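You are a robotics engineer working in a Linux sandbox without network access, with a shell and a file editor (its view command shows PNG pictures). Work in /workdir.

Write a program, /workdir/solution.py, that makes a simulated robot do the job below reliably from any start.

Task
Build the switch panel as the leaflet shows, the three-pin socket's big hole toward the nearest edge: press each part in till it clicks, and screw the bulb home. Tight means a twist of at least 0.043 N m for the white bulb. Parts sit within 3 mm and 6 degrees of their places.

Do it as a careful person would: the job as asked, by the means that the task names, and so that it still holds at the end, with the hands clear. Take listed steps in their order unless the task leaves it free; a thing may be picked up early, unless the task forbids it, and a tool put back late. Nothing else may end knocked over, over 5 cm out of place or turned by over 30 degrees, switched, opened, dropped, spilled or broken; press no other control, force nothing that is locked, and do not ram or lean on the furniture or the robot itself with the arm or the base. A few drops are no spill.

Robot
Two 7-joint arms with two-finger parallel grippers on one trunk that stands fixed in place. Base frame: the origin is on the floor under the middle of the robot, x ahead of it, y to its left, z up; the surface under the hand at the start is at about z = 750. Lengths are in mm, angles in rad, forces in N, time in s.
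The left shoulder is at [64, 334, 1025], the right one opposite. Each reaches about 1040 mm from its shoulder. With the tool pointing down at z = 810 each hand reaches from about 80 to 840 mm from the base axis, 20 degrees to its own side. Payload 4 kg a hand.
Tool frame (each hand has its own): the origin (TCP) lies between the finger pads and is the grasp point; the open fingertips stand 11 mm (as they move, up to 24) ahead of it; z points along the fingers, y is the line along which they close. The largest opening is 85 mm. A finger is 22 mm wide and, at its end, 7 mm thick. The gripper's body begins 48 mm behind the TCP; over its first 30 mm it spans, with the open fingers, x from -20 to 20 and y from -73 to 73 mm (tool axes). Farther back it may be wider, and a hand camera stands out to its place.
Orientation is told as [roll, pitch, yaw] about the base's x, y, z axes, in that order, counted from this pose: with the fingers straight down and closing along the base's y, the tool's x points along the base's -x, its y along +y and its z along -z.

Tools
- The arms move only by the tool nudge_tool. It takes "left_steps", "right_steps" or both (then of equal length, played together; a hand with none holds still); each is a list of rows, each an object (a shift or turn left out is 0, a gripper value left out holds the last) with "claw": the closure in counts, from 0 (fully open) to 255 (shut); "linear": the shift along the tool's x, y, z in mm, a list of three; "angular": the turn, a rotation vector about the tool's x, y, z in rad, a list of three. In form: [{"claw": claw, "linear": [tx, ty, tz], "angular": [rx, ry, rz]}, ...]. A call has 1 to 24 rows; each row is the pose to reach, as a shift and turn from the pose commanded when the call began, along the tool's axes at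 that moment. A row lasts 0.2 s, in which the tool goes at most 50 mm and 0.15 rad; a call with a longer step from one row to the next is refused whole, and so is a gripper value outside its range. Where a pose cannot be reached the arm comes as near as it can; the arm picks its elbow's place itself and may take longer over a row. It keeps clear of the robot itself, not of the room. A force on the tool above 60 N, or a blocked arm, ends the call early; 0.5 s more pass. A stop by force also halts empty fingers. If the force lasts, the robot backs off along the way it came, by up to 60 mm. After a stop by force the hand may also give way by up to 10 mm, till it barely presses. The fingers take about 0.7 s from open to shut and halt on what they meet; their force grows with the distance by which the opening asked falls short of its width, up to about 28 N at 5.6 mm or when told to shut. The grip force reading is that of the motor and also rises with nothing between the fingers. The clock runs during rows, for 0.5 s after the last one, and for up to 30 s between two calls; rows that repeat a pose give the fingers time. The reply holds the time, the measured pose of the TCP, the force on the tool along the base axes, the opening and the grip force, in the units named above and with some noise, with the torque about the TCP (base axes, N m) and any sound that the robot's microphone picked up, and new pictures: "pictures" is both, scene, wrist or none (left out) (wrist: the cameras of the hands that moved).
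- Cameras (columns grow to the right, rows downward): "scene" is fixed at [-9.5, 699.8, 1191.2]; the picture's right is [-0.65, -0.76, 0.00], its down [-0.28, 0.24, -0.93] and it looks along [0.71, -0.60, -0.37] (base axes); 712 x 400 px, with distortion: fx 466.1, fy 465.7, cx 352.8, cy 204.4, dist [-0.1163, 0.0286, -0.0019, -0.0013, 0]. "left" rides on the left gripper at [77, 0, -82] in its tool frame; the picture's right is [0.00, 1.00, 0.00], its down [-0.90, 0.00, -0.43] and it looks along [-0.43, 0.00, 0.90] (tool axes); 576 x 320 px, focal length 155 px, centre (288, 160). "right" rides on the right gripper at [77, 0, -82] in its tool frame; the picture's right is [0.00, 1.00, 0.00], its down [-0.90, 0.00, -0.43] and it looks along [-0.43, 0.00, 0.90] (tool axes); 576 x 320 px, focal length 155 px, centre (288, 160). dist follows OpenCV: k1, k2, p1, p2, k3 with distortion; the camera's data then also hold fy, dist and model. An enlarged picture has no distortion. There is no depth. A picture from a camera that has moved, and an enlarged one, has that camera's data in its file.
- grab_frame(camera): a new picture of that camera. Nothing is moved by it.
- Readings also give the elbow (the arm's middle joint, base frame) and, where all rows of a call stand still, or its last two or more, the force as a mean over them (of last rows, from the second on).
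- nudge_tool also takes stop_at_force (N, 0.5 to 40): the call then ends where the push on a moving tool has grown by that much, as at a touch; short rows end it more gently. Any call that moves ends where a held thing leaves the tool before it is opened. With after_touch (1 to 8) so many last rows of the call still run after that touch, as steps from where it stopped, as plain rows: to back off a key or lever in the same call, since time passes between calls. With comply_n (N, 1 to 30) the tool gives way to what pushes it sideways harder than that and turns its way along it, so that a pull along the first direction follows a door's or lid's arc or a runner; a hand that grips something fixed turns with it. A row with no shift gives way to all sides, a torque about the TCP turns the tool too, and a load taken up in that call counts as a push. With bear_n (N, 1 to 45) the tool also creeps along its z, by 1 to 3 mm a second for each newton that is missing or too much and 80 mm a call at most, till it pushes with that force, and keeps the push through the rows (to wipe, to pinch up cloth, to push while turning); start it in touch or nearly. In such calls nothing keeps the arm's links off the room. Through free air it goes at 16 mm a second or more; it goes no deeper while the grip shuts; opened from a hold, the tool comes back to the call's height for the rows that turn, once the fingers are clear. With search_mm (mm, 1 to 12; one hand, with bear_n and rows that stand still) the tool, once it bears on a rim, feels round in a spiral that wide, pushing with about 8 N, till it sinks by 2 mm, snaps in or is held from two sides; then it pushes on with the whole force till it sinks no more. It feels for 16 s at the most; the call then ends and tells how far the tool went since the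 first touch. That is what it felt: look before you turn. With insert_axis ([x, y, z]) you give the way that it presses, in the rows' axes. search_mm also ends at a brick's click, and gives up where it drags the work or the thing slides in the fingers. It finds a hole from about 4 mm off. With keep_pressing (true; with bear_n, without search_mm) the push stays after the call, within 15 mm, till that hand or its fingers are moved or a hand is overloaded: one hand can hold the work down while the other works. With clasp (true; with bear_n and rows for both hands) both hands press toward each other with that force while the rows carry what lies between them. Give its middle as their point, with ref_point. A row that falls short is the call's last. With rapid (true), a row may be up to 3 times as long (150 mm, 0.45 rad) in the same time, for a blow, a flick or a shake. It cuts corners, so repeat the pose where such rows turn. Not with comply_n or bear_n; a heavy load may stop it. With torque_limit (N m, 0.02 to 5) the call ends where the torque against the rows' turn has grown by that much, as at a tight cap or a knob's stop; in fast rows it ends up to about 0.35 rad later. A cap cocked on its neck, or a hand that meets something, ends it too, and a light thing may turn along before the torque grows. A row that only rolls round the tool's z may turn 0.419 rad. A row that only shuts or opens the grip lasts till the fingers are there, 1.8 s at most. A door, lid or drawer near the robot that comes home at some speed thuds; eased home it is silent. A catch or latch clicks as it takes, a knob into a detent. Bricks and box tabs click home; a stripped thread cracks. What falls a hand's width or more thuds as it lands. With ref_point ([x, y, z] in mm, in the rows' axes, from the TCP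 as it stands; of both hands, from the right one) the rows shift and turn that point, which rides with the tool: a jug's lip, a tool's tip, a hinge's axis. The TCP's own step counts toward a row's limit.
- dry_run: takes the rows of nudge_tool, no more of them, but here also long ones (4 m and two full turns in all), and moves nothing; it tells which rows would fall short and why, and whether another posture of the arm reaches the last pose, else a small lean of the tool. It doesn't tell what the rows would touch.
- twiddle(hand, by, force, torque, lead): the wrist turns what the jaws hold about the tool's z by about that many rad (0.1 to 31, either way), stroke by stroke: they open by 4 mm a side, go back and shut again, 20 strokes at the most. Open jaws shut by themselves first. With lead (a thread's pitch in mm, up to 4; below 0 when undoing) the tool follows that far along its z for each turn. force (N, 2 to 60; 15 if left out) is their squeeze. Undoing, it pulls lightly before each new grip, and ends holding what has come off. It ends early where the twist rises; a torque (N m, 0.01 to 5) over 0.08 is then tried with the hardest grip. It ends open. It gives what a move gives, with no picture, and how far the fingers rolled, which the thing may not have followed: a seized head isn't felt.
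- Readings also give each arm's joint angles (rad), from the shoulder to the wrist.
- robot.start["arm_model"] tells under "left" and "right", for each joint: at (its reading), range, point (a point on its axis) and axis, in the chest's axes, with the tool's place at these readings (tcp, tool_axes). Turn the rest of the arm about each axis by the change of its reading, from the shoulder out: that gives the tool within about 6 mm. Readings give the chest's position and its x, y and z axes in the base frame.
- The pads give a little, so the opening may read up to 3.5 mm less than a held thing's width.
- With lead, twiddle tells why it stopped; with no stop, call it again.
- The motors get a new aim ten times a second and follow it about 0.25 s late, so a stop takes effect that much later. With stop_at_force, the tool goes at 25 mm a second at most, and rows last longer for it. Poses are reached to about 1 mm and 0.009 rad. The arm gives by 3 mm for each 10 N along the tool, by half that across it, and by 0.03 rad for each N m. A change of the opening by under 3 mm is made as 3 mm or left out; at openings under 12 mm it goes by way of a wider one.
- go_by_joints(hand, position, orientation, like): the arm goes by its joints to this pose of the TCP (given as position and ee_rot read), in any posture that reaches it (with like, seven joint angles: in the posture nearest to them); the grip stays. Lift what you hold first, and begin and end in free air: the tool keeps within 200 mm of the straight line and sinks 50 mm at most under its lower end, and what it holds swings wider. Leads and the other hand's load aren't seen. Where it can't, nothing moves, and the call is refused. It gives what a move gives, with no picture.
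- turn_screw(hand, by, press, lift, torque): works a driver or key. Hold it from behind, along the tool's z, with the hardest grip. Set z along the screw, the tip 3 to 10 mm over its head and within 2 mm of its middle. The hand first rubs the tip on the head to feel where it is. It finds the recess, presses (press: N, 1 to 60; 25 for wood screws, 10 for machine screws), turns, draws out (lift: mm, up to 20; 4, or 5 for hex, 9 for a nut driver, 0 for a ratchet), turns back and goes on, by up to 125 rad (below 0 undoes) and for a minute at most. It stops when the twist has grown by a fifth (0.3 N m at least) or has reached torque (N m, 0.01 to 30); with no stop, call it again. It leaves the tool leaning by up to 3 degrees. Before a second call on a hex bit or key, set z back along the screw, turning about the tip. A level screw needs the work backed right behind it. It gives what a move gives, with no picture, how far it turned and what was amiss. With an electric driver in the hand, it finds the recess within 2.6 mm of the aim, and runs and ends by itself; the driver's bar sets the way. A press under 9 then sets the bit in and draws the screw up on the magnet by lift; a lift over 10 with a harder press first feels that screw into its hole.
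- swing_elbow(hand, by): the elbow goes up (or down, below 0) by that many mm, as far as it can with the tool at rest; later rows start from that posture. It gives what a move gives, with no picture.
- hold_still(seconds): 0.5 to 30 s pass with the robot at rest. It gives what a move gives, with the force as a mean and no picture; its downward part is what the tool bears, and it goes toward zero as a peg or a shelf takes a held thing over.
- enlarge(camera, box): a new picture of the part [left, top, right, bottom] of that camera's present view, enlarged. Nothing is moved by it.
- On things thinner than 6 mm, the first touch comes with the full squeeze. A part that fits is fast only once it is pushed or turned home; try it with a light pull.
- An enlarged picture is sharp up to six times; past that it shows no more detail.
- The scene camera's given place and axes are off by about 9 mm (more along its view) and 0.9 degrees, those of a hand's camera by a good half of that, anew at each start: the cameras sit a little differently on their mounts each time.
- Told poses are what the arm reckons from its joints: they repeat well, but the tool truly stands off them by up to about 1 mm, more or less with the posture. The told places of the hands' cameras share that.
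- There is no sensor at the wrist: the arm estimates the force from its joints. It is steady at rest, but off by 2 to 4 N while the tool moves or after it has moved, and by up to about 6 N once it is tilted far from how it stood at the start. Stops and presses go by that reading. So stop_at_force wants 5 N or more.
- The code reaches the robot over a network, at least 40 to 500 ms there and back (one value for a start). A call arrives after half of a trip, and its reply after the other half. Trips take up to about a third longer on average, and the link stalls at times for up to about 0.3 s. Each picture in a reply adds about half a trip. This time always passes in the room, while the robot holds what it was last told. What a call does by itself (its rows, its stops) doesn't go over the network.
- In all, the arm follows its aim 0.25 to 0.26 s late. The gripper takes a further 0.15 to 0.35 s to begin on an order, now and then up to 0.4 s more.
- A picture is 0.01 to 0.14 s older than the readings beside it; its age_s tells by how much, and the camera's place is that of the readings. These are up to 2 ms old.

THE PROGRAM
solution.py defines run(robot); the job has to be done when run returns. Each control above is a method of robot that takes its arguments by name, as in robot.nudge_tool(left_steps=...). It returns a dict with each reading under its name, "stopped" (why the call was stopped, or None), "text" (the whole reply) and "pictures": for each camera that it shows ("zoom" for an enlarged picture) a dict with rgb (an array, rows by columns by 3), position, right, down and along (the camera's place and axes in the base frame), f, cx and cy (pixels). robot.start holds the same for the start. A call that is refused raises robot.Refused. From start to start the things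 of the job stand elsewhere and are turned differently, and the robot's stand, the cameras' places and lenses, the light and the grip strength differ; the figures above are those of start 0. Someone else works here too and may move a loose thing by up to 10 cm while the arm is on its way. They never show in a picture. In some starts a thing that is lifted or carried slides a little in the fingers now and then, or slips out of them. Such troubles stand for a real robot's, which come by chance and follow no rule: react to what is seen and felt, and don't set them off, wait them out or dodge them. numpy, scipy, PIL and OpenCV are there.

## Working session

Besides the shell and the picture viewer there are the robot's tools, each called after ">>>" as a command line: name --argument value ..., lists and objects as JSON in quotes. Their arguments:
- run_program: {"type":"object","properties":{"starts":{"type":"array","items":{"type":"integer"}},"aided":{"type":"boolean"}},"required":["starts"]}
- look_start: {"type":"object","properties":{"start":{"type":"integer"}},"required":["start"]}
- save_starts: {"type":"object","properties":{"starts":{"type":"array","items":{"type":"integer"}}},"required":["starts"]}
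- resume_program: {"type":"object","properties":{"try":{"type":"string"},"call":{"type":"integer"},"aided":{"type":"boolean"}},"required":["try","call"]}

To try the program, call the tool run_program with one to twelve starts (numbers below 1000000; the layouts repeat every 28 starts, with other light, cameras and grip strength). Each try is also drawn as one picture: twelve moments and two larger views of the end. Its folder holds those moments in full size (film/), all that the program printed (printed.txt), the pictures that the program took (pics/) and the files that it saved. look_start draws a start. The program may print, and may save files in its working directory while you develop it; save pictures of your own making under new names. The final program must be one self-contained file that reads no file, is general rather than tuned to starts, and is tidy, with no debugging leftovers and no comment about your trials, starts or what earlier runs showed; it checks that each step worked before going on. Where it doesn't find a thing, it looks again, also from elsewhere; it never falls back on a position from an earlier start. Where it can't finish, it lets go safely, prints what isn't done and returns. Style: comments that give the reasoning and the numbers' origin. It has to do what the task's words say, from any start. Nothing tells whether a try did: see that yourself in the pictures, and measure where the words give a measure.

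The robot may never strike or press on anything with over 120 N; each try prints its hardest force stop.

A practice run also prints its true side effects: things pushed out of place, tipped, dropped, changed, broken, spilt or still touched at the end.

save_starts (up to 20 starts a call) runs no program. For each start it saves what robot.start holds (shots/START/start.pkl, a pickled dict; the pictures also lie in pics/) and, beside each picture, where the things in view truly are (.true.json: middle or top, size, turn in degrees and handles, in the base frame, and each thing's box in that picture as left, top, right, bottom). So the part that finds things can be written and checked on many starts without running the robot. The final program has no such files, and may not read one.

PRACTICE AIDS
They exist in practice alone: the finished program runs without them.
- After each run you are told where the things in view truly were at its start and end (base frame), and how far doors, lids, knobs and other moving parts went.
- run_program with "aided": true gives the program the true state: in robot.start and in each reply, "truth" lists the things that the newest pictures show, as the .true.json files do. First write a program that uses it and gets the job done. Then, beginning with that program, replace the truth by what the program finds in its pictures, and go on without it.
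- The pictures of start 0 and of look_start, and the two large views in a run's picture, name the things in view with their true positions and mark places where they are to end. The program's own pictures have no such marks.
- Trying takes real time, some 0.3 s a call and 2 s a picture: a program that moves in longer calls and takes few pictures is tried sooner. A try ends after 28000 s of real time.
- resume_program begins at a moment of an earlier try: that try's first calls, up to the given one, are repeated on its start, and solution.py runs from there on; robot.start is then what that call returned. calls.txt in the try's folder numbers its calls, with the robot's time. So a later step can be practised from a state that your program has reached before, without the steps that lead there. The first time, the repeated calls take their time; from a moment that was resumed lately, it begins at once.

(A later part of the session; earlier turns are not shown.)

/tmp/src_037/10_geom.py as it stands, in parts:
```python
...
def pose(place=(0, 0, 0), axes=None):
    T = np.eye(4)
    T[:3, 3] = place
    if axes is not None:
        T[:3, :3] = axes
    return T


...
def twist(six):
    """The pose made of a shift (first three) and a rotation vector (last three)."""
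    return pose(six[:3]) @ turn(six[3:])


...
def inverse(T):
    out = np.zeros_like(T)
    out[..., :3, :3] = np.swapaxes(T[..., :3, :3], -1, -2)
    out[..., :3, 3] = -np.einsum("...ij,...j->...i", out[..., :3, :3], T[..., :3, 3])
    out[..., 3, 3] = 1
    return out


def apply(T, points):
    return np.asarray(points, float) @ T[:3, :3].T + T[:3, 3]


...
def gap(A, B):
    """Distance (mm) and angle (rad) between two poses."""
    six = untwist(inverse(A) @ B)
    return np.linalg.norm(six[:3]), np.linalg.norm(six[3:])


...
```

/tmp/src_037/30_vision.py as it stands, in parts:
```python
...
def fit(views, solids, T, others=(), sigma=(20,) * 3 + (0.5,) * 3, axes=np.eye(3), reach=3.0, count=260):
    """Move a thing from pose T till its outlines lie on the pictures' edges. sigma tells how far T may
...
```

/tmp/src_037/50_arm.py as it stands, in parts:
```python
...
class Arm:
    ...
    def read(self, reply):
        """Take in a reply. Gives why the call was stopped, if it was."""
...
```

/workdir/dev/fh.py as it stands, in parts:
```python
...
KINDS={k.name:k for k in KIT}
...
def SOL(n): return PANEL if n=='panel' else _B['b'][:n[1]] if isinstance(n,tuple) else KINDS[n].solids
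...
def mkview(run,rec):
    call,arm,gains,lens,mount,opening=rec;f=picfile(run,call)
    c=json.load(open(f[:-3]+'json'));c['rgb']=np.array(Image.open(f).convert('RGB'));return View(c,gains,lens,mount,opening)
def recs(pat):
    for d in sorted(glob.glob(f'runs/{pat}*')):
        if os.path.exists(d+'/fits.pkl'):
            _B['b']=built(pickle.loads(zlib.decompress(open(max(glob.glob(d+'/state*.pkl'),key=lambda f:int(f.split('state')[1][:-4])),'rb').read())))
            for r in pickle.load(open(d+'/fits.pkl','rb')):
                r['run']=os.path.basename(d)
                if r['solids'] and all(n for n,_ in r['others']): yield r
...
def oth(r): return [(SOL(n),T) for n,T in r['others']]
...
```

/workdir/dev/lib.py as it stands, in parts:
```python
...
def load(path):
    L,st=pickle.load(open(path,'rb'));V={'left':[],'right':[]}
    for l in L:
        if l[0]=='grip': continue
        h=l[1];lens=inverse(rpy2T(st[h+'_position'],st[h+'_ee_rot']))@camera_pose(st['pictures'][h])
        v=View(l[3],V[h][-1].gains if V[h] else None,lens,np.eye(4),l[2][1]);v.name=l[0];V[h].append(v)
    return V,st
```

```bash
cd /workdir && cat src/30_vision.py; cat dev/fh.py dev/rp.py dev/dbg.py
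```

```text
# ----------------------------------------------------------------------------------------------
# Pictures: colours, and fitting a shape's outline to them
# ----------------------------------------------------------------------------------------------

def tones(rgb):
    """Log red/green, log blue/green and log green: shade and exposure change only the last.
    The 8 keeps the grain of black pixels from looking like colour."""
    v = np.log(np.asarray(rgb, np.float32) + 8)
    return np.stack([v[..., 0] - v[..., 1], v[..., 2] - v[..., 1], v[..., 1]], -1)


def colour_odds(rgb):
    """For balanced colours, the probability of each of COLOURS (last axis)."""
    t = tones(rgb)
    flat = t.reshape(-1, 3)
    out = np.zeros((len(flat), len(COLOURS)), np.float32)
    for name, mean, spread in PALETTE:
        d = (flat - np.float32(mean)) / np.float32(spread)
        # Student's t rather than a Gaussian, for glints and for mixed pixels along edges.
        out[:, COLOURS.index(name)] += (1 + np.einsum("ij,ij->i", d, d) / 7) ** -5 / np.prod(spread)
    out += 1e-9
    return (out / out.sum(1, keepdims=True)).reshape(*t.shape[:-1], -1)


def exposure(rgb):
    """The factor that gives the wood and the olive in a picture their usual brightness: the cameras set
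    their exposure anew for each picture."""
    off = tones(rgb[::5, ::5].reshape(-1, 1, 3)) - tones([WOOD, OLIVE])
    alike = np.hypot(off[..., 0] / 0.07, off[..., 1] / 0.13) < 1
    return np.exp(-np.median(off[..., 2][alike])) if alike.sum() > 200 else 1.0


def camera_pose(picture):
    axes = np.array([picture[k] for k in ("right", "down", "along")], float).T
    return pose(picture["position"], Rotation.from_matrix(axes).as_matrix())


def at_pixels(image, uv):
    at = np.clip(uv, 0, np.array(image.shape[1::-1]) - 1).astype(int)
    return image[at[..., 1], at[..., 0]]


class View:
    """A picture of a hand's camera. told is the camera's pose by the arm's reckoning, mount the correction
    of it, and lens its told pose in the tool's frame. gains take out the camera's colour cast; if they are
    not known yet, the middle of the table gives them. Pixel (0, 0) has its middle at 0.5, 0.5."""

    def __init__(self, picture, gains, lens, mount, opening):
        self.told = camera_pose(picture)
        self.tool = self.told @ inverse(lens)
        self.f, self.centre = picture["f"], np.array([picture["cx"], picture["cy"]])
        self.size = np.array(picture["rgb"].shape[1::-1])
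        self.fingers = [(gripper_solids(round(opening)), self.tool)]
        self._odds, self.known = None, None   # known is what expected gave for the things known
        self.remount(mount)
        if gains is None:
            table = ground_grid((600, 0), 90, 5.0, TABLE)[:, 45:-45]
            wood = at_pixels(picture["rgb"], self.project(table[self.shows(table)])) + 1.0
            gains = WOOD / np.median(wood / wood[:, 1:2], axis=0) / WOOD[1]
        self.gains, self._rgb = gains, picture["rgb"]
        self._balance = np.float32(gains * exposure(picture["rgb"] * gains))

    @property
    def rgb(self):
        return self._rgb * self._balance

    def remount(self, mount):
        self.camera = self.told @ mount
        self.eye, self._hidden = self.camera[:3, 3], None

    def project(self, points):
        c = (points - self.eye) @ self.camera[:3, :3]
        return self.centre + self.f * c[..., :2] / np.maximum(c[..., 2:], 1e-3)

    def rays(self, uv):
        local = np.concatenate([(uv - self.centre) / self.f, np.ones_like(uv[..., :1])], -1)
        return unit(local) @ self.camera[:3, :3].T

    def on_level(self, uv, z):
        """Where the rays through some pixels meet a level."""
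        rays = self.rays(np.asarray(uv, float))
        return self.eye + rays * (z - self.eye[2]) / np.minimum(rays[..., 2:], -1e-3)

    def inside(self, uv, margin=1.0):
        return np.all((uv > margin) & (uv < self.size - margin), axis=-1)

    def pixel(self, point):
        """The size in mm of a pixel at this point."""
        return max((point - self.eye) @ self.camera[:3, 2], 1.0) / self.f

    def odds(self):
        """The colours' odds at each pixel, in per cent: a survey keeps many views, and bytes take little memory."""
        if self._odds is None:
            self._odds = (100 * colour_odds(cv2.GaussianBlur(self.rgb, (0, 0), 0.7)) + 0.5).astype(np.uint8)
        return self._odds

    def expected(self, things):
        """The numbers of the colours that some things would show in this picture, and -1 elsewhere."""
        canvas = np.full(self.size[::-1], -1, np.int8)
        for solids, T in things:
            paint(canvas, [solid for solid in solids if solid.sunk or not solid.mark], T, self.eye,
                  lambda points: self.project(points) - 0.5, lambda solid: COLOURS.index(solid.colour))
        return canvas

    def hidden(self):
        """Where the hand is in the way."""
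        if self._hidden is None:
            self._hidden = self.expected(self.fingers) >= 0
        return self._hidden

    def shows(self, points):
        """Whether some points are in the picture, and not behind the hand."""
        uv = self.project(points)
        return self.inside(uv) & ~at_pixels(self.hidden(), uv)

    def odds_at(self, points):
        """The colours' odds at some points, and whether the picture shows these."""
        return at_pixels(self.odds(), self.project(points)) / np.float32(100), self.shows(points)

    def colours(self, uv):
        """Colours at a two-dimensional array of pixel positions."""
        at = (uv - 0.5).astype(np.float32)
        return self._balance * cv2.remap(self._rgb.astype(np.float32), at[..., 0], at[..., 1], cv2.INTER_LINEAR,
                                         borderMode=cv2.BORDER_REPLICATE)


def outline_samples(view, solids, T, others, count=260):
    """Points along the visible outlines of a thing at pose T where two colours meet: the points, the
    outward normals in the picture, and the colours inside and outside (-1: unknown)."""
    eye = apply(inverse(T), view.eye)
    lines = [solid.outline(eye) for solid in solids]
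    owner = np.repeat(np.arange(len(solids)), [len(line) for line in lines])
    ends = apply(T, np.concatenate(lines))
    ahead = (ends - view.eye) @ view.camera[:3, 2]
    ends, owner = ends[ahead.min(1) > 15], owner[ahead.min(1) > 15]
    flat = view.project(ends)
    length = np.linalg.norm(flat[:, 1] - flat[:, 0], axis=1)
    # Lines that run far out of the picture would use up all the samples.
    shown = np.mean([view.inside(flat[:, 0] * s + flat[:, 1] * (1 - s)) for s in (0.1, 0.3, 0.5, 0.7, 0.9)], axis=0)
    length = np.where(shown > 0, np.minimum(length, 3000), 0)
    total = np.cumsum(length)
    if not len(total) or total[-1] < 10:
        return None
    spacing = max(2.0, length @ shown / count)
    along = np.arange(spacing / 2, total[-1], spacing)
    line = np.searchsorted(total, along)
    share = ((total[line] - along) / length[line])[:, None]
    points, owner = ends[line, 0] * share + ends[line, 1] * (1 - share), owner[line]
    uv = view.project(points)
    normal = unit(flat[line, 1] - flat[line, 0])[:, ::-1] * (1, -1)
    middles = view.project(apply(T, [solid.centre for solid in solids]))
    normal *= np.sign(np.sum(normal * (uv - middles[owner]), axis=1))[:, None]
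    keep = view.inside(uv, 3)
    points, owner, uv, normal = points[keep], owner[keep], uv[keep], normal[keep]
    # What lies just inside and just outside each point tells whether it is hidden or has no contrast.
    scene = [(solids, T)] + list(others) + view.fingers
    depth, body, colour = (a.reshape(3, -1) for a in cast(
        scene, view.eye, view.rays(np.concatenate([uv - 0.7 * normal, uv + 0.7 * normal, uv + 2.5 * normal]))))
    own = np.array([COLOURS.index(solid.colour) for solid in solids])[owner]
    distance = np.linalg.norm(points - view.eye, axis=1)
    # Against its own colour an edge shows by its shading, if what is behind it is farther back.
    shaded = (depth[1:] > distance + 4) & (own != COLOURS.index("dark"))
    keep = (body[0] == 0) & (colour[0] == own) & np.all((colour[1:] != own) | shaded, axis=0)
    keep &= np.all((body[1:] <= 0) | (depth[1:] > distance - 1), axis=0)
    keep &= depth[0] > distance - 12
    if keep.sum() < 4:
        return None
    return points[keep], normal[keep], own[keep], colour[1][keep]


def find_edges(view, uv, normal, inner, outer, reach):
    """Along each normal, within reach pixels, the step from the inner colour to the outer one:
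    its offset and how sure it is (0 to 1)."""
    step = max(1.0, reach / 8)
    n, side = int(np.ceil(reach / step)), 3
    offsets = np.arange(-n - side, n + side + 1) * step
    line = uv[:, None] + normal[:, None] * offsets[:, None]
    across = (normal[:, ::-1] * (1, -1))[:, None]
    rgb = sum(view.colours(line + k * across) for k in (-1, 0, 1)) / 3
    odds = colour_odds(rgb)
    rows = np.arange(len(uv))
    like_inner = np.einsum("ijk,ik->ij", odds, ALIKE[inner])
    middle = np.arange(side, side + 2 * n + 1)
    before = np.maximum(like_inner[:, middle - 2], like_inner[:, middle - 3])
    after = np.minimum(like_inner[:, middle + 2], like_inner[:, middle + 3])
    amiss = np.abs(after - np.where(outer < 0, 0, ALIKE[inner, outer])[:, None])
    slope = np.linalg.norm(rgb[:, 2:] - rgb[:, :-2], axis=2)
    slope = np.pad(slope, ((0, 0), (1, 1)))
    # A step of 25 grey levels, well over the grain, counts half.
    strength = slope[:, middle] / (slope[:, middle] + 25)
    sure = strength * (0.05 + 0.95 * before) * (1 - 0.9 * amiss)
    peak = (slope[:, middle] >= slope[:, middle - 1]) & (slope[:, middle] >= slope[:, middle + 1])
    best = np.argmax(sure * peak * (1 - 0.4 * (offsets[middle] / (n * step)) ** 2), axis=1)
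    a, b, c = (slope[rows, middle[best] + k] for k in (-1, 0, 1))   # a parabola through these has its top between them
    fraction = np.clip(0.5 * (c - a) / np.maximum(2 * b - a - c, 1e-6), -0.5, 0.5)
    return offsets[middle[best]] + step * fraction, (sure * peak)[rows, best]


def edge_equations(view, solids, T, others, reach, count=260):
    """The linear equations that the picture sets for a twist of the thing in base axes about its
    origin: rows (px per mm and per rad), offsets (px) and weights."""
    samples = outline_samples(view, solids, T, others, count)
    if samples is None:
        return np.zeros((0, 6)), np.zeros(0), np.zeros(0)
    points, normal, inner, outer = samples
    uv = view.project(points)
    offset, sure = find_edges(view, uv, normal, inner, outer, reach)
    depth = (points - view.eye) @ view.camera[:3, 2]
    push = np.c_[normal * view.f, -np.sum(normal * (uv - view.centre), axis=1)] / depth[:, None] @ view.camera[:3, :3].T
    keep = (inner != outer) | (sure > 0.12)   # shading may or may not be there
    return np.c_[push, np.cross(points - T[:3, 3], push)][keep], offset[keep], sure[keep]


def robust_solve(rows, offset, sure, stiffness, pull, scale):
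    """Least squares with a prior (stiffness, pulling to pull) that gives stray edges ever less weight."""
    step = np.zeros(rows.shape[1])
    for width in (4 * scale, 2 * scale, scale, scale):
        w = sure / (1 + ((offset - rows @ step) / width) ** 2) / max(width, 1.0) ** 2
        step = np.linalg.solve((rows.T * w) @ rows + stiffness, (rows.T * w) @ offset + stiffness @ pull)
    return step


def fit(views, solids, T, others=(), sigma=(20,) * 3 + (0.5,) * 3, axes=np.eye(3), reach=3.0, count=260):
    """Move a thing from pose T till its outlines lie on the pictures' edges. sigma tells how far T may
    be off (mm and rad, along axes), and reach (mm) how far to look at first. Gives the pose and the
    share of the outline that was found."""
    start = T
    frame = np.kron(np.eye(2), axes)
    # Neighbouring samples share their errors, so the prior counts as if there were a tenth as many.
    stiffness = 10 * frame @ np.diag(np.array(sigma, float) ** -2) @ frame.T
    first = max(reach / np.mean([view.pixel(T[:3, 3]) for view in views]), 3.0)
    # The search narrows down to 3 pixels, about the width of a blurred edge.
    for pixels in [*np.geomspace(first, 3.0, 2 + int(1.5 * np.log2(first / 3))), 3.0]:
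        rows, offset, sure = (np.concatenate(a) for a in zip(*(
            edge_equations(view, solids, T, others, pixels, count) for view in views)))
        if len(rows) < 12:
            return T, 0.0
        back = np.r_[start[:3, 3] - T[:3, 3], Rotation.from_matrix(start[:3, :3] @ T[:3, :3].T).as_rotvec()]
        step = robust_solve(rows, offset, sure, stiffness, back, max(0.6, pixels / 6))
        T = pose(T[:3, 3] + step[:3], turn(step[3:])[:3, :3] @ T[:3, :3])
    return T, float(np.mean((np.abs(offset - rows @ step) < 1.5) & (sure > 0.12)))
exec(open('/workdir/dev/lib.py').read())
from PIL import Image
import os,collections
KIT=[k for st in STEPS for k,_ in st]
KINDS={k.name:k for k in KIT}
def built(st): return PANEL+([Solid(*s) for s in st['built']] if 'built' in st else [s.moved(T) for k,T in st['seated'] for s in KINDS[k].solids])
_B={}
def SOL(n): return PANEL if n=='panel' else _B['b'][:n[1]] if isinstance(n,tuple) else KINDS[n].solids
_pm={}
def picfile(run,call):
    if run not in _pm:
        cs=[int(l.split()[0]) for l in open(f'runs/{run}/calls.txt') if 'enlarge' in l]
        fs=sorted(glob.glob(f'runs/{run}/pics/*_zoom.png'),key=lambda f:int(os.path.basename(f).split('_')[0]));_pm[run]=dict(zip(cs,fs))
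    return _pm[run][call]
def mkview(run,rec):
    call,arm,gains,lens,mount,opening=rec;f=picfile(run,call)
    c=json.load(open(f[:-3]+'json'));c['rgb']=np.array(Image.open(f).convert('RGB'));return View(c,gains,lens,mount,opening)
def recs(pat):
    for d in sorted(glob.glob(f'runs/{pat}*')):
        if os.path.exists(d+'/fits.pkl'):
            _B['b']=built(pickle.loads(zlib.decompress(open(max(glob.glob(d+'/state*.pkl'),key=lambda f:int(f.split('state')[1][:-4])),'rb').read())))
            for r in pickle.load(open(d+'/fits.pkl','rb')):
                r['run']=os.path.basename(d)
                if r['solids'] and all(n for n,_ in r['others']): yield r
def ov(view,solids,T,others,text=''):
    im=np.clip(view.rgb,0,255).astype('u1')[...,::-1].copy();s=outline_samples(view,solids,T,list(others),300)
    if s is not None:
        for u in view.project(s[0]): cv2.circle(im,(int(u[0]*16-8),int(u[1]*16-8)),9,(255,0,255),-1,cv2.LINE_AA,4)
    cv2.putText(im,text,(4,16),0,.5,(0,255,255),1);return im
def sheet(ims,cols,path,crop=None):
    if crop: ims=[np.r_[i[:20,:crop],i[20:,288-crop//2:288+crop//2]] for i in ims]
    while len(ims)%cols: ims.append(ims[0]*0)
    cv2.imwrite(path,np.vstack([np.hstack(ims[i:i+cols]) for i in range(0,len(ims),cols)]))
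def oth(r): return [(SOL(n),T) for n,T in r['others']]
import zlib
def state(run,call): return pickle.loads(zlib.decompress(open(f'runs/{run}/state{call:03d}.pkl','rb').read()))
def surveys(run): return [int(m) for m in re.findall(r'SURVEY #(\d+)',open(f'runs/{run}/printed.txt').read())]
def survey_views(run,call):
    st=state(run,call);picfile(run,min(int(l.split()[0]) for l in open(f'runs/{run}/calls.txt') if 'enlarge' in l))
    cs=[c for c in sorted(_pm[run]) if c<=call][-28:];V=[]
    for i,c in enumerate(cs):
        left=i<12 or i>=26
        lens,f,size,mount,gains=st['arms'][0 if left else 1]
        V.append(mkview(run,(c,None,gains,lens,mount,85)))
    fixed=[(built(st),st['panel'])]
    top=np.unpackbits(st['top'])[:GROUND[...,0].size].reshape(GROUND.shape[:2])>0
    return st,V,[v for i,v in enumerate(V) if i%3 or i>=24],fixed,top
def crops(views,place,span,path,items=(),n=6):
    vs=sorted([v for v in views if v.shows(place[None])[0]],key=lambda v:v.pixel(place)/max(unit(v.eye-place)[2],.1)**2)[:n];ims=[]
    for v in vs:
        s=320/(span/v.pixel(place));u=v.project(place)
        M=np.array([[s,0,160-s*(u[0]-.5)],[0,s,160-s*(u[1]-.5)]]);im=cv2.warpAffine(np.clip(v.rgb,0,255).astype('u1')[...,::-1],M,(320,320),flags=cv2.INTER_CUBIC)
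        for sol,T,o in items:
            q=outline_samples(v,sol,T,o,200)
            if q is not None:
                for p in (v.project(q[0])-u)*s+160: cv2.circle(im,(int(p[0]),int(p[1])),1,(255,0,255),-1)
        ims.append(im)
    while len(ims)<n: ims.append(np.zeros((320,320,3),"u1"))
    if path: cv2.imwrite(path,np.hstack(ims))
    return ims
def redo(run,call,earlier=False):
    st,V,C,fixed,top=survey_views(run,call);wood,top=find_table(V);leaf=find_leaflets(wood,top,st['panel']);allowed=~grown(~top,30)&~grown(leaf>0,8)&(np.abs(GROUND[...,1])<640)
    E=[]
    if earlier:
        prev=max(c for c in (int(f[-7:-4]) for f in glob.glob(f'runs/{run}/state???.pkl')) if c<call)
        E=[Part(KINDS[k],T) for k,T,_,_ in state(run,prev)['loose']]
    t=time.time();F=find_parts(C,[KINDS[k] for k,_ in st['todo']],fixed,allowed,E,lambda p:(print('  closer',p.round()),C)[1])
    return st,C,fixed,F,time.time()-t
# replay the surveys of any run from its pictures
exec(open('/workdir/dev/fh.py').read())
_ST=pickle.load(open('/workdir/shots/0/start.pkl','rb'))
class FakeRobot:
    start=_ST
    class Refused(Exception): pass
def pics_of(run):
    return sorted(glob.glob(f'runs/{run}/pics/*_zoom.png'),key=lambda f:int(os.path.basename(f).split('_')[0]))
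def loadpic(f):
    c=json.load(open(f[:-3]+'json'));c['rgb']=np.array(Image.open(f).convert('RGB'));return c
def survey_starts(run):
    F=pics_of(run);J=[json.load(open(f[:-3]+'json')) for f in F]
    return [i for i in range(len(F)-27) if all(np.linalg.norm(np.array(J[i+k]['position'])-J[0]['position'])<12 for k in range(3)) and J[i]['f']<J[i+1]['f']*0.9]
class Replay(Job):
    def __init__(s,run):
        Job.__init__(s,FakeRobot());s.files=pics_of(run);s.at=0;s.V=[]
        for a in s.arms: a.look=(lambda a:lambda p,span:s.next(a))(a)
    def next(s,a):
        v=View(loadpic(s.files[s.at]),a.gains,a.lens,a.mount,85);v.file=s.files[s.at];a.gains=v.gains;s.at+=1;s.V.append(v);return v
    def park(s,but=None): pass
    def go(s,*a): pass
    def closer(s,place):
        # the recorded close views that look at this place, else the survey's
        out=[]
        for f in s.files[s.at:s.at+20]:
            c=loadpic(f)
            if c['f']<420 and abs(c['position'][2]-1150)<5: break
            for a in s.arms[::-1] if place[1]<0 else s.arms:
                v=View(c,a.gains,a.lens,a.mount,85);v.file=f
                if np.linalg.norm(v.project(place)-v.size/2)<25 and abs(np.linalg.norm(v.eye-place)-215)<15: out.append(v)
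                break
        print('  closer',place.round(),len(out));return out[:2] or s.V[-28:]
    def at_survey(s,i): s.at=i;s.V=[];s.survey();return s
def showmap(j,path,extra=None,box=(200,1100,-700,700)):
    im=np.zeros((*GROUND.shape[:2],3),'f4');w=np.zeros(GROUND.shape[:2],'f4')+1e-9
    for v in j.V:
        k=v.shows(GROUND)*unit(v.eye-GROUND)[...,2]**10*v.f**2;im+=k[...,None]*at_pixels(v.rgb,v.project(GROUND));w+=k
    im=np.clip(im/w[...,None],0,255).astype('u1')[...,::-1].copy()
    for m,c in [(j.top,(0,255,0))]+(extra or []):
        cv2.drawContours(im,cv2.findContours(m.astype('u1'),cv2.RETR_LIST,cv2.CHAIN_APPROX_NONE)[0],-1,c,1)
    a=cells(np.array([[box[0],box[2]],[box[1],box[3]]],float)).astype(int)
    im=im[a[0,1]:a[1,1],a[0,0]:a[1,0]];im=cv2.resize(im.transpose(1,0,2)[::-1,::-1],None,fx=1.6,fy=1.6,interpolation=cv2.INTER_LINEAR);cv2.imwrite(path,im)


# ======== DEV ONLY ========
import pickle,time,traceback,os,base64,zlib,sys
np.set_printoptions(precision=1,suppress=True,linewidth=200)
PAD_OUT=2600
class D: hard=0;calls=0;n=0;t=0;job=None;on=True;reply=None;views=[];low=[]
class Rob:
    def __init__(s,r): s.r=r;s.start=r.start;s.Refused=r.Refused
    def __getattr__(s,name):
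        f=getattr(s.r,name)
        def g(**k):
            r=f(**k);D.calls+=1
            if name=='enlarge': D.truth=r.get('truth')
            if 'time' in r: D.t=r['time'];D.reply=r
            odd=[l for l in r['text'].split('\n') if not l.startswith(('stops so far','left_','right_','time','chest','picture','truth','left joints allow','right joints allow')) and l.strip()]
            if (name!='enlarge' and (odd or name not in('nudge_tool','swing_elbow'))) or 'heard' in r['text']: print('      #%d %s'%(D.calls,name),' / '.join(odd).replace('the force on the tool changed by as much as was asked; the commanded pose now lies on the row\'s line, as far along as the tool got','force')[:400])
            m=re.search(r'hardest at (\d+)',r['text'])
            if m and int(m[1])>max(D.hard,45): D.hard=int(m[1]);print('      #%d HARDEST'%D.calls,m[1])
            return r
        return g
def _ov(view,solids,T,others,T0):
    im=np.clip(view.rgb,0,255).astype('u1')[...,::-1].copy()
    s=outline_samples(view,solids,T,list(others),300)
    if s is not None:
        for u in view.project(s[0]): cv2.circle(im,(int(u[0]*16-8),int(u[1]*16-8)),9,(255,0,255),-1,cv2.LINE_AA,4)
    return im
KIT=[k for st in STEPS for k,_ in st]
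_fit=fit
def fit(views,solids,T,others=(),*a,**k):
    T1,q=_fit(views,solids,T,others,*a,**k)
    who=sys._getframe(1).f_code.co_name
    if who=='<listcomp>': who=sys._getframe(2).f_code.co_name
    if who not in('rate','find_panel'):
        D.n+=1;d=np.r_[T1[:3,3]-T[:3,3],Rotation.from_matrix(T1[:3,:3]@T[:3,:3].T).as_rotvec()*57.3]
        print('    fit%d %s q %.2f'%(D.n,who,q),T1[:3,3],d,_err(solids,T1))
        cv2.imwrite('f%03d.jpg'%D.n,_ov(views[0],solids,T1,others,T))
        D.recs.append(dict(n=D.n,who=who,views=[v.rec for v in views],solids=_nm(solids),T=T,others=[(_nm(s),U) for s,U in others],a=a,k=k,T1=T1,q=q,truth=D.truth))
        pickle.dump(D.recs,open('fits.pkl','wb'))
    return T1,q
def _nm(s):
    if s[0] is PANEL[0]: return 'panel' if len(s)==len(PANEL) else ('panel',len(s))
    return next((k.name for k in KIT if k.solids is s),None)
D.recs=[];D.truth=None
def _err(solids,T):
    if not D.truth: return ''
    L=D.truth['things'] if isinstance(D.truth,dict) else D.truth
    if solids[0] is PANEL[0]: solids=PANEL
    P=np.concatenate([s.points for s in solids]);m=apply(T,(P.min(0)+P.max(0))/2)
    if solids is PANEL: L=[t for t in L if 'box' in t['name']]
    L=[t for t in L if 'centre' in t]
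    if not L: return ''
    t=min(L,key=lambda t:np.linalg.norm(m-t['centre']))
    if np.linalg.norm(m-t['centre'])>25: return ''
    return 'E %s %.0f'%(m-t['centre'],(np.degrees(np.arctan2(T[1,0],T[0,0]))-t.get('yaw',0)+45)%90-45)
_look=Arm.look
def look(s,p,span):
    v=_look(s,p,span);v.rec=(D.calls,s.name,s.gains,s.lens,s.mount,s.opening);return v
Arm.look=look
_bear=Arm.bear
def bear(s,force,wiggle=0,**o):
    z=s.pose.copy();_bear(s,force,wiggle,**o);print('    bear #%d'%D.calls,force,'WIGGLE' if wiggle else list(o),'z %.1f d'%s.pose[2,3],(s.pose-z)[:3,3],'%.1f deg'%(57.3*gap(s.pose,z)[1]),'F',np.array(D.reply[s.name+'_force']),'w',s.opening)
Arm.bear=bear
_lg=Arm.let_go
def let_go(s,slack):
    z=s.pose.copy();s.load=None;s.grip(claw(s.opening+slack));d=(s.pose-z)[:3,3]
    if np.abs(d).max()>1.5: print('    letgo jumped',d)
    s.rise(HOVER)
Arm.let_go=let_go
_line=Arm.line
def line(s,goal,step,**o):
    r=_line(s,goal,step,**o)
    if (o and (r or step<=5)) or step<=3: print('    line #%d %s'%(D.calls,o.get('stop_at_force','')),'z %.1f err'%s.pose[2,3],(s.pose-goal)[:3,3],'%.1f deg'%(57.3*gap(s.pose,goal)[1]),'F',np.array(D.reply[s.name+'_force']),'w',s.opening)
    return r
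Arm.line=line
def _ln(T): return '%d%s'%(np.degrees(angle_between(T[:3,2],-Z)),'v' if T[2,0]<-.05 else '')
_take=Job.take
def take(s,m,slack):
    print('  t=%.0f #%d'%(D.t,D.calls),m.part.kind.name,m.arm.name,m.part.pose[:3,3],_ln(m.part.pose@m.grip.pose),'>',_ln(m.goal@m.grip.pose),m.place[1] if m.place else m.goal[:3,3],'w',m.grip.width,'short %.1f cost %.1f'%(m.short,m.cost),'askew'*m.grip.askew,'slack',slack)
    return _take(s,m,slack)
Job.take=take
_drag=Job.drag
def drag(s,part,arm,tool,shift):
    print('  t=%.0f #%d DRAG'%(D.t,D.calls),part.kind.name,arm.name,part.pose[:3,3],_ln(tool),shift);_drag(s,part,arm,tool,shift)
Job.drag=drag
_press=Job.press
def press(s,part,seat,force):
    a=_press(s,part,seat,force);print('    pressed',a.name,_ln(a.pose));return a
Job.press=press
_fp=find_parts
_ex=examine
def examine(views,kinds,place,known,earlier):
    G=_ex(views,kinds,place,known,earlier);G.sort(key=lambda g:-g[0])
    print('    EXAMINE #%d'%D.calls,place,len(views),[(k.name,round(float(sc),2),T[:3,3].round().tolist(),int(np.degrees(np.arccos(np.clip(T[2,2],-1,1))))) for sc,k,T in G[:2]])
    if views and G: cv2.imwrite('e%03d.jpg'%D.calls,np.hstack([_ov(v,G[0][1].solids,G[0][2],known,None) for v in views]))
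    return G
def find_parts(views,wanted,known,allowed,earlier,closer):
    F=_fp(views,wanted,known,allowed,earlier,closer);miss=list(wanted)
    for sc,k,T in F: miss.remove(k)
    print('  SURVEY #%d'%D.calls,len(F),'missing',[k.name for k in miss],'low',[(k.name,T[:3,3].round().tolist(),round(float(sc),2)) for sc,k,T in F if sc<0.55 or T[2,3]>772])
    D.found=F;return F
_survey=Job.survey
def survey(s):
    old=list(s.loose);_survey(s);save_state(s)
    if old: print('  NEW',[(p.kind.name,p.pose[:3,3].round().tolist(),round(float(p.pose[2,2]),2)) for p in s.loose if not any(q.kind is p.kind and gap(p.pose,q.pose)[0]<6 for q in old)])
Job.survey=survey
_fn=Job.fit_next
def fit_next(s):
    _fn(s);save_state(s)
Job.fit_next=fit_next
KINDS={k.name:k for k in KIT}
def save_state(j):
    st=dict(model=MODEL,panel=j.panel,top=np.packbits(j.top),clutter=(j.clutter-TABLE).round().astype('i2'),todo=[(k.name,a) for k,a in j.todo],built=[(s.points,s.colour,s.mark,s.sunk,s.through) for s in j.built[len(PANEL):]],
      loose=[(p.kind.name,p.pose,p.doubt,p.aligned) for p in j.loose],arms=[(a.lens,a.f,a.size,a.mount,a.gains) for a in j.arms],calls=D.calls)
    open('state%03d.pkl'%D.calls,'wb').write(zlib.compress(pickle.dumps(st)))
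_Job=Job
def make_job(robot):
    global MODEL
    if 'STATE' not in globals():
        MODEL=robot.start['arm_model'];return _Job(Rob(robot)),False
    st=pickle.loads(zlib.decompress(base64.b64decode(STATE)));MODEL=st['model'];r=Rob(robot);r.start=dict(robot.start)
    r.start['arm_model']=MODEL;r.start['pictures']={h:dict(position=[0,0,0],right=X,down=Y,along=Z,f=1,rgb=np.zeros((3,3,3))) for h in('left','right')};r.start['text']=''
    if 'left_position' not in r.start:
        q=robot.hold_still(seconds=0.5);q.pop('pictures',None);q['text']='';r.start.update(q);st['calls']+=1
    j=_Job(r);j.panel=st['panel'];j.top=np.unpackbits(st['top'])[:GROUND[...,0].size].reshape(GROUND.shape[:2])>0;j.clutter=(st['clutter']+TABLE).astype('f4')
    j.todo=[(KINDS[k],a) for k,a in st['todo']];j.built=PANEL+([Solid(*s) for s in st['built']] if 'built' in st else [s.moved(T) for k,T in st['seated'] for s in KINDS[k].solids])
    for k,T,l,q in st['loose']: p=Part(KINDS[k],T);p.doubt=l;p.aligned=q;j.loose.append(p)
    for a,v in zip(j.arms,st['arms']): a.lens,a.f,a.size,a.mount,a.gains=v
    D.calls=st['calls'];return j,True
_run=run
def run(robot):
    global Job
    j,resumed=make_job(robot);t0=time.time();Job=lambda r:j
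    if resumed:
        def skip():
            del j.survey
        j.survey=skip
    if 'hook' in globals(): hook(j)
    try: _run(robot)
    except Exception: print(traceback.format_exc()[-1500:])
    print('real %.0f'%(time.time()-t0));print('.'*int(globals().get('PAD_OUT',0)))
```

```bash
cd /workdir && cat dev/gq2.py; ls runs | tail -45 | tr '\n' ' '; nproc; cat > dev/sh3.py <<'EOF'
# all recorded see_held calls: the outcome from every start
exec(open('/workdir/dev/fh.py').read())
import multiprocessing as mp
ST=[(0,0,0),(0,5,0),(5,0,0),(-5,0,0),(0,-5,0),(0,0,.25),(0,0,-.25),(5,5,0),(-5,5,0),(10,5,0),(-10,5,0),(10,0,0),(-10,0,0),(0,10,0),(5,10,0),(-5,10,0),(5,-5,0),(-5,-5,0)]
R=[]
for pat in('036','037','038'):
    for r in recs(pat):
        if r['who']=='see_held' and r['a'][0][0]==1: r['O']=oth(r);R.append(r)
print(len(R))
def one(i):
    r=R[i];v=mkview(r['run'],r['views'][0]);tool=v.tool;S=SOL(r['solids']);axes=r['a'][1];held=inverse(tool)@r['T']
    T,q=fit([v],S,r['T'],r['O'],(1,1,1,.015,.015,.015),axes,2);out=[(inverse(tool)@T,q)]
    for x,z,a in ST:
        T,q=fit([v],S,tool@twist((x,0,z,0,a,0))@held,r['O'],(2.5,1,2.5,.02,.1,.02),axes,4);out.append((inverse(tool)@T,q))
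    return dict(run=r['run'],n=r['n'],kind=r['solids'],held=held,out=out,rec=r['views'][0],O=r['O'],tool=tool)
with mp.Pool(4) as p: A=p.map(one,range(len(R)),4)
for a in A: a.pop('O')
pickle.dump((ST,A),open('/tmp/sh3.pkl','wb'))
EOF
export OMP_NUM_THREADS=1 OPENBLAS_NUM_THREADS=1; time python3 dev/sh3.py
```

```text
exec(open('/workdir/dev/fh.py').read())
def diag(v,kind,T,others,text,span=62):
    c=v.project(apply(T,kind.middle));s=300/(span/v.pixel(apply(T,kind.middle)))
    M=np.array([[s,0,150-s*(c[0]-.5)],[0,s,115-s*(c[1]-.5)]]);im=cv2.warpAffine(np.clip(v.rgb*1.15,0,255).astype('u1')[...,::-1],M,(300,230),flags=cv2.INTER_CUBIC)
    S=outline_samples(v,kind.solids,T,others)
    if S is None: return im
    pts,n,inner,outer=S;uv=v.project(pts);off,sure=find_edges(v,uv,n,inner,outer,4)
    for p,o,su in zip((uv-c)*s+(150,115),off,sure):
        col=(0,255,255) if su<=.12 else (0,255,0) if abs(o)<1.5 else (0,0,255) if o>0 else (255,0,0)
        cv2.circle(im,(int(p[0]),int(p[1])),1,col,-1)
    cv2.putText(im,text,(4,16),0,.5,(0,255,255),1);return im
def seqs(pats,name):
    for pat in pats:
        seq=[]
        for r in recs(pat):
            if r['who']=='see_held' and r['solids']==name:
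                if r['a'][0][0]==1: r['o']=oth(r);seq.append([r])
                else: seq[-1].append(r)
        yield from seq
if __name__=='__main__':
    name=sys.argv[1];ims=[]
    for s in seqs(sys.argv[3:],name):
        b=s[0]
        for r in s[1:]:
            if r['q']>b['q']+.12: b=r
        if s[0]['q']<0.62:
            v=mkview(s[0]['run'],s[0]['views'][0]);d=inverse(v.tool)@b['T1']@inverse(s[0]['T'])@v.tool;m=apply(inverse(v.tool)@s[0]['T'],KINDS[name].middle)
            ims+=[diag(v,KINDS[name],s[0]['T1'],s[0]['o'],'%s %d %.2f'%(s[0]['run'][9:],s[0]['n'],s[0]['q']),float(sys.argv[2])),
                  diag(v,KINDS[name],b['T1'],s[0]['o'],'%.2f %s %.0f'%(b['q'],(apply(d,m)-m).round(1),untwist(d)[4]*57.3),float(sys.argv[2]))]
    sheet(ims[:24],6,'view/m.png');print(len(ims))
035_start123 035_start124 035_start125 035_start126 035_start127 035_start128 035_start129 035_start130 035_start131 036_start123 036_start131 036_start132 036_start133 036_start134 036_start135 036_start136 036_start137 036_start138 036_start139 037_start134 037_start139 037_start140 037_start141 037_start142 037_start143 037_start159 037_start167 038_start144 038_start160 038_start161 038_start163 038_start164 038_start165 038_start168 038_start196 039_start145 039_start146 039_start147 039_start148 039_start149 039_start150 039_start151 039_start152 039_start153 039_start224 2
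667
real	4m25.256s
user	8m38.153s
sys	0m1.076s
```

```bash
cd /workdir && cat > dev/sh4.py <<'EOF'
exec(open('/workdir/dev/fh.py').read())
ST,A=pickle.load(open('/tmp/sh3.pkl','rb'))
def pick(a,idx,stop,margin=.12):
    T,q=a['out'][0];k=-1
    for i in idx:
        o,b=a['out'][1+i]
        if b>q+margin: T,q,k=o,b,i
        if q>stop: break
    return T,q,k
def d(a,T):
    m=KINDS[a['kind']].middle;return (apply(T,m)-apply(a['held'],m)).round(1),round(gap(T,a['held'])[1]*57.3)
by=collections.defaultdict(list)
for a in A: by[a['kind']].append(pick(a,range(7),.6)[1])
for k,v in by.items(): print(k,len(v),np.percentile(v,[0,5,15,50,90]).round(2))
for a in A:
    T0,q0,k0=pick(a,range(7),.6);T1,q1,k1=pick(a,range(len(ST)),2)
    if k0!=k1: print(a['run'],a['n'],a['kind'],'old %.2f'%q0,k0,*d(a,T0),'| new %.2f'%q1,ST[k1],*d(a,T1))
EOF
python3 dev/sh4.py
```

```text
fuse 146 [0.1  0.6  0.74 0.85 0.92]
three-pin socket 54 [0.61 0.64 0.67 0.78 0.95]
batten holder 26 [0.66 0.78 0.81 0.89 0.95]
fan regulator 25 [0.72 0.76 0.79 0.85 0.89]
white switch 220 [0.48 0.74 0.81 0.9  0.97]
two-pin socket 25 [0.84 0.86 0.87 0.94 0.98]
red indicator 39 [0.54 0.61 0.72 0.86 0.96]
blue knob 25 [0.82 0.87 0.91 0.95 0.99]
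green plug 47 [0.73 0.82 0.85 0.91 0.96]
black plug 27 [0.65 0.73 0.75 0.8  0.89]
bulb 33 [0.45 0.65 0.82 0.85 0.91]
036_start134 28 fuse old 0.71 -1 [-0.4  0.4  0.5] 0 | new 0.85 (0, 5, 0) [-2.  -0.2  2.6] 2
036_start134 95 white switch old 0.71 -1 [-0.7 -0.2 -0. ] 0 | new 0.84 (-5, 0, 0) [-1.9 -0.   1.2] 2
036_start134 142 green plug old 0.73 -1 [-0.9 -0.2 -0.3] 0 | new 0.88 (0, 0, 0.25) [ 1.1  0.  -1.1] 15
036_start135 37 fuse old 0.71 -1 [-0.6 -0.3 -0. ] 0 | new 0.86 (0, -5, 0) [ 0.  -0.1 -0.9] 2
036_start136 11 fuse old 0.73 -1 [-0.5  0.8 -0.2] 0 | new 0.86 (-5, 0, 0) [-2.5  1.2  3. ] 2
036_start136 72 white switch old 0.73 -1 [-0.2  0.1 -0.1] 0 | new 0.88 (-5, 0, 0) [-1.1  1.2  1.2] 1
036_start137 12 fuse old 0.73 -1 [-0.9 -0.2 -0.3] 0 | new 0.86 (0, 5, 0) [-2.8 -0.9  2.2] 0
036_start137 22 fuse old 0.70 -1 [-1.2 -0.9 -0.4] 1 | new 0.91 (0, 5, 0) [-2.6 -1.1  1.3] 0
036_start139 91 white switch old 0.75 -1 [-0.2  0.2  0. ] 0 | new 0.88 (0, 5, 0) [-1.4  0.3  1.3] 0
036_start139 112 red indicator old 0.62 -1 [1.2 0.7 1. ] 0 | new 0.77 (5, -5, 0) [ 3.7  1.  -1.7] 1
037_start134 11 fuse old 0.71 -1 [-0.2  0.4  0.5] 0 | new 0.84 (0, -5, 0) [ 0.4 -0.3 -0.3] 3
037_start134 123 black plug old 0.73 -1 [-0.3  0.1 -0.5] 0 | new 0.86 (0, -5, 0) [ 1.1 -0.2 -1.9] 1
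037_start139 145 black plug old 0.85 -1 [ 0.5 -0.6  0.7] 0 | new 0.99 (-5, 0, 0) [-1.5 -0.5  1.9] 6
037_start142 11 fuse old 0.81 -1 [-0.5  0.6  0.2] 0 | new 0.96 (0, 5, 0) [-1.7  0.7  1.6] 0
037_start142 38 fuse old 0.75 0 [-0.8  0.6  0.3] 2 | new 0.89 (0, -5, 0) [ 0.2  0.3 -0.9] 2
037_start143 15 fuse old 0.10 -1 [-0.1  0.3  0. ] 0 | new 0.90 (0, 10, 0) [ 0.2  0.5 14.3] 6
037_start167 134 black plug old 0.85 -1 [-0.1  0.5 -0.2] 0 | new 0.99 (-5, 0, 0) [-1.3  0.4  0.6] 3
038_start161 15 fuse old 0.73 -1 [-1.   0.3 -0.4] 0 | new 0.88 (-5, -5, 0) [-1.2  0.4 -0.2] 3
038_start163 93 white switch old 0.48 -1 [-0.1 -0.6 -0.2] 0 | new 0.60 (-10, 5, 0) [-7.5  0.3  7. ] 4
038_start164 11 fuse old 0.76 -1 [-0.   0.4  0.1] 0 | new 0.96 (0, 5, 0) [-2.5  1.1  4.3] 2
038_start164 39 fuse old 0.66 -1 [-0.4  0.6 -0.4] 0 | new 0.91 (0, 5, 0) [-3.5  1.   5. ] 3
038_start164 119 red indicator old 0.74 -1 [-0.3  0.4 -0.2] 0 | new 0.86 (0, 5, 0) [-2.4 -0.1  3.4] 1
038_start164 136 black plug old 0.80 0 [-2.1  0.3  0.8] 3 | new 0.98 (-5, 0, 0) [-3.1  0.4  1.7] 3
038_start165 2 fuse old 0.72 -1 [ 1.6 -0.4  1. ] 0 | new 0.92 (0, 5, 0) [-1.3 -1.1  4.5] 5
038_start165 12 fuse old 0.75 -1 [-1.2 -0.4 -0.4] 0 | new 0.89 (0, 5, 0) [-3.  -0.9  2. ] 0
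038_start168 5 fuse old 0.74 -1 [-0.7  0.7  0.2] 0 | new 0.87 (0, -5, 0) [-0.2  0.6 -0.7] 2
```

```bash
cd /workdir && ls -t dev/*.py /tmp/*.py | head -8; ls -t /tmp/bash_jobs.*/ | head -3; python3 - <<'EOF'
import pickle
s=pickle.load(open('/tmp/s148.pkl','rb'))
print(type(s), [ (type(x), getattr(x,'shape',None)) for x in (s if not isinstance(s,dict) else s.values())], s.keys() if isinstance(s,dict) else '')
EOF
cat runs/039_start148/printed.txt | head -30
```

```text
dev/sh4.py
dev/sh3.py
/tmp/q.py
dev/seq.py
/tmp/sol_039.py
/tmp/e.py
dev/tb.py
dev/hm.py
00a164429da7
<class 'tuple'> [(<class 'numpy.ndarray'>, (4, 4)), (<class 'numpy.ndarray'>, (901, 551)), (<class 'numpy.ndarray'>, (901, 551)), (<class 'list'>, None), (<class 'list'>, None)] 
Looking again: the fuse isn't under the fingertips
Looking again: the fuse isn't in the fingers
Looking again: the fingers met something over the fuse
Looking again: the fuse isn't in the fingers
Looking again: the fuse doesn't sit in the fingers as it should
Looking again: the fuse isn't in the fingers
Looking again: the fingers met something over the fuse
Looking again: the black plug doesn't go into its place
The panel is built.
```

```bash
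cd /workdir && cat /tmp/q.py
```

```text
exec(open('/workdir/dev/rp.py').read())
j=Replay('039_start148');j.panel,j.top,j.clutter,L,A=pickle.load(open('/tmp/s148.pkl','rb'))
for a,(m,g) in zip(j.arms,A): a.mount,a.gains=m,g
j.built=PANEL+[s.moved(pose((-146,42,13))) for s in FUSE.solids]
arm=j.arms[0];F=j.files
def V(i,o=60): return View(loadpic(F[i]),arm.gains,arm.lens,arm.mount,o)
ims=[]
v=V(36);T0=shifted(j.panel@pose((-104,42,13)),46*Z);held0=inverse(v.tool)@T0
print('nominal',held0.round(2))
for i in (36,38):
    v=V(i);axes=v.tool[:3,:3];out=[]
    T,q=fit([v],FUSE.solids,v.tool@held0,j.fixed(),(1,1,1,.015,.015,.015),axes,2);print(i,'tight %.2f'%q,untwist(inverse(v.tool)@T@inverse(held0)))
    for x,z,a in [(0, 0, 0), (0, 5, 0), (5, 0, 0), (-5, 0, 0), (0, -5, 0), (0, 0, 0.25), (0, 0, -0.25),(10,0,0),(5,5,0),(10,5,0),(5,10,0),(0,0,.5),(0,0,-.5)]:
        T,q=fit([v],FUSE.solids,v.tool@twist((x,0,z,0,a,0))@held0,j.fixed(),(2.5,1,2.5,.02,.1,.02),axes,4);H=inverse(v.tool)@T
        print('  ',(x,z,a),'%.2f'%q,(apply(H,4.5*Z)-apply(held0,4.5*Z)).round(1),untwist(H@inverse(held0))[3:]);out.append((q,T))
    ims+=[ov(v,FUSE.solids,out[0][1],j.fixed(),'first'),ov(v,FUSE.solids,max(out,key=lambda o:o[0])[1],j.fixed(),'best')]
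v=V(35,76);ims.append(cv2.imread(F[35]));ims.append(cv2.imread(F[34]))
sheet(ims,3,'view/m.png')
```

```bash
cd /workdir && cat > dev/sh5.py <<'EOF'
# recorded see_held calls with the believed pose put off by a made-up slide: the outcome from every start
exec(open('/workdir/dev/fh.py').read())
import multiprocessing as mp
ST=[(0,0,0),(0,5,0),(5,0,0),(-5,0,0),(0,-5,0),(0,0,.25),(0,0,-.25),(5,5,0),(-5,-5,0),(10,5,0),(10,0,0),(-10,0,0),(0,10,0),(5,10,0),(10,10,0),(0,15,0)]
_,A0=pickle.load(open('/tmp/sh3.pkl','rb'));good={(a['run'],a['n']):a['out'][0] for a in A0}
R=[]
for pat in('036','037','038'):
    for r in recs(pat):
        if r['who']=='see_held' and r['a'][0][0]==1 and good[r['run'],r['n']][1]>.7: r['O']=oth(r);R.append(r)
rng=np.random.default_rng(0);R=[r for r in R if r['solids']!='white switch' or rng.random()<.3];R=[R[i] for i in rng.permutation(len(R))[:330]]
def one(i):
    r=R[i];g=np.random.default_rng(i);v=mkview(r['run'],r['views'][0]);tool=v.tool;S=SOL(r['solids']);axes=r['a'][1];true=good[r['run'],r['n']][0]
    ang=g.uniform(-1.6,1.6);d=g.uniform(4,13);slide=np.array([d*np.sin(ang),0,d*np.cos(ang)]);held=pose(-slide)@true
    T,q=fit([v],S,tool@held,r['O'],(1,1,1,.015,.015,.015),axes,2);out=[(inverse(tool)@T,q)]
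    for x,z,a in ST:
        T,q=fit([v],S,tool@twist((x,0,z,0,a,0))@held,r['O'],(2.5,1,2.5,.02,.1,.02),axes,4);out.append((inverse(tool)@T,q))
    return dict(run=r['run'],n=r['n'],kind=r['solids'],held=held,true=true,slide=slide,out=out)
with mp.Pool(2) as p: A=p.map(one,range(len(R)),4)
pickle.dump((ST,A),open('/tmp/sh5.pkl','wb'))
EOF
export OMP_NUM_THREADS=1 OPENBLAS_NUM_THREADS=1; time python3 dev/sh5.py; sed -i 's/^for i in (36,38):/for i in (36,38):\n    print("gravity",(-V(i).tool[2,:3]).round(2))/' /tmp/q.py; python3 /tmp/q.py
```

```text
nominal [[ 0.76  0.    0.64 -2.34]
 [ 0.   -1.    0.    1.39]
 [ 0.64 -0.   -0.76 20.15]
 [ 0.    0.    0.    1.  ]]
gravity [-0.64 -0.    0.76]
36 tight 0.27 [-0.2  -0.03 -0.25 -0.    0.    0.  ]
   (0, 0, 0) 0.46 [ 1.  -0.1  0.9] [-0.   0.1  0. ]
   (0, 5, 0) 0.53 [-1.8 -0.1  3.8] [-0.    0.05  0.  ]
   (5, 0, 0) 0.45 [ 6.1 -0.2  0.3] [ 0.   -0.02  0.  ]
   (-5, 0, 0) 0.42 [-4.4 -0.2  0.1] [-0.    0.06  0.  ]
   (0, -5, 0) 0.33 [ 2.  -0.3 -4.5] [-0.   -0.03  0.  ]
   (0, 0, 0.25) 0.40 [ 4.  -0.1 -1.2] [-0.    0.25  0.  ]
   (0, 0, -0.25) 0.11 [-4.2  0.  -0.5] [ 0.   -0.25  0.  ]
   (10, 0, 0) 0.64 [12.   0.2  1.3] [-0.01 -0.09  0.  ]
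   (5, 5, 0) 0.67 [ 6.5 -0.8  7.5] [-0.01  0.1   0.01]
   (10, 5, 0) 0.55 [10.  -0.4  4.1] [-0.01 -0.12 -0.  ]
   (5, 10, 0) 0.73 [ 5.2 -1.   9.4] [-0.01 -0.05  0.01]
   (0, 0, 0.5) 0.50 [ 8.   0.  -1.5] [-0.    0.47  0.  ]
   (0, 0, -0.5) 0.54 [-8.9 -0.2 -3. ] [-0.  -0.5 -0. ]
gravity [-0.58 -0.    0.81]
38 tight 0.51 [-0.89  0.09 -0.61 -0.    0.01  0.  ]
   (0, 0, 0) 0.43 [-1.  -0.  -0.7] [ 0.   0.1 -0. ]
   (0, 5, 0) 0.49 [-1.8  0.   3. ] [ 0.    0.02 -0.  ]
   (5, 0, 0) 0.24 [ 6.1 -0.5 -0.1] [ 0.   -0.01 -0.  ]
   (-5, 0, 0) 0.45 [-5.9 -0.1 -0.9] [-0.   -0.13  0.  ]
   (0, -5, 0) 0.60 [-0.6 -0.3 -5.4] [-0.   -0.03  0.  ]
   (0, 0, 0.25) 0.41 [ 3.1 -0.4 -2.2] [-0.    0.29  0.  ]
   (0, 0, -0.25) 0.54 [-5.9 -0.1 -1.5] [-0.   -0.17  0.  ]
   (10, 0, 0) 0.68 [11.4 -0.2  1.8] [-0.   -0.04 -0.  ]
   (5, 5, 0) 0.90 [ 8.2 -1.5  6.1] [-0.01 -0.09  0.01]
   (10, 5, 0) 0.91 [ 8.5 -1.6  5.8] [-0.01 -0.09  0.  ]
   (5, 10, 0) 0.67 [ 6.6 -0.8  8.8] [-0.01 -0.1   0.  ]
   (0, 0, 0.5) 0.40 [ 7.3  0.2 -2.7] [-0.    0.51  0.  ]
   (0, 0, -0.5) 0.41 [-9.3 -0.1 -1.9] [-0.  -0.4  0. ]
real	1m52.801s
user	3m37.472s
sys	0m0.293s
```

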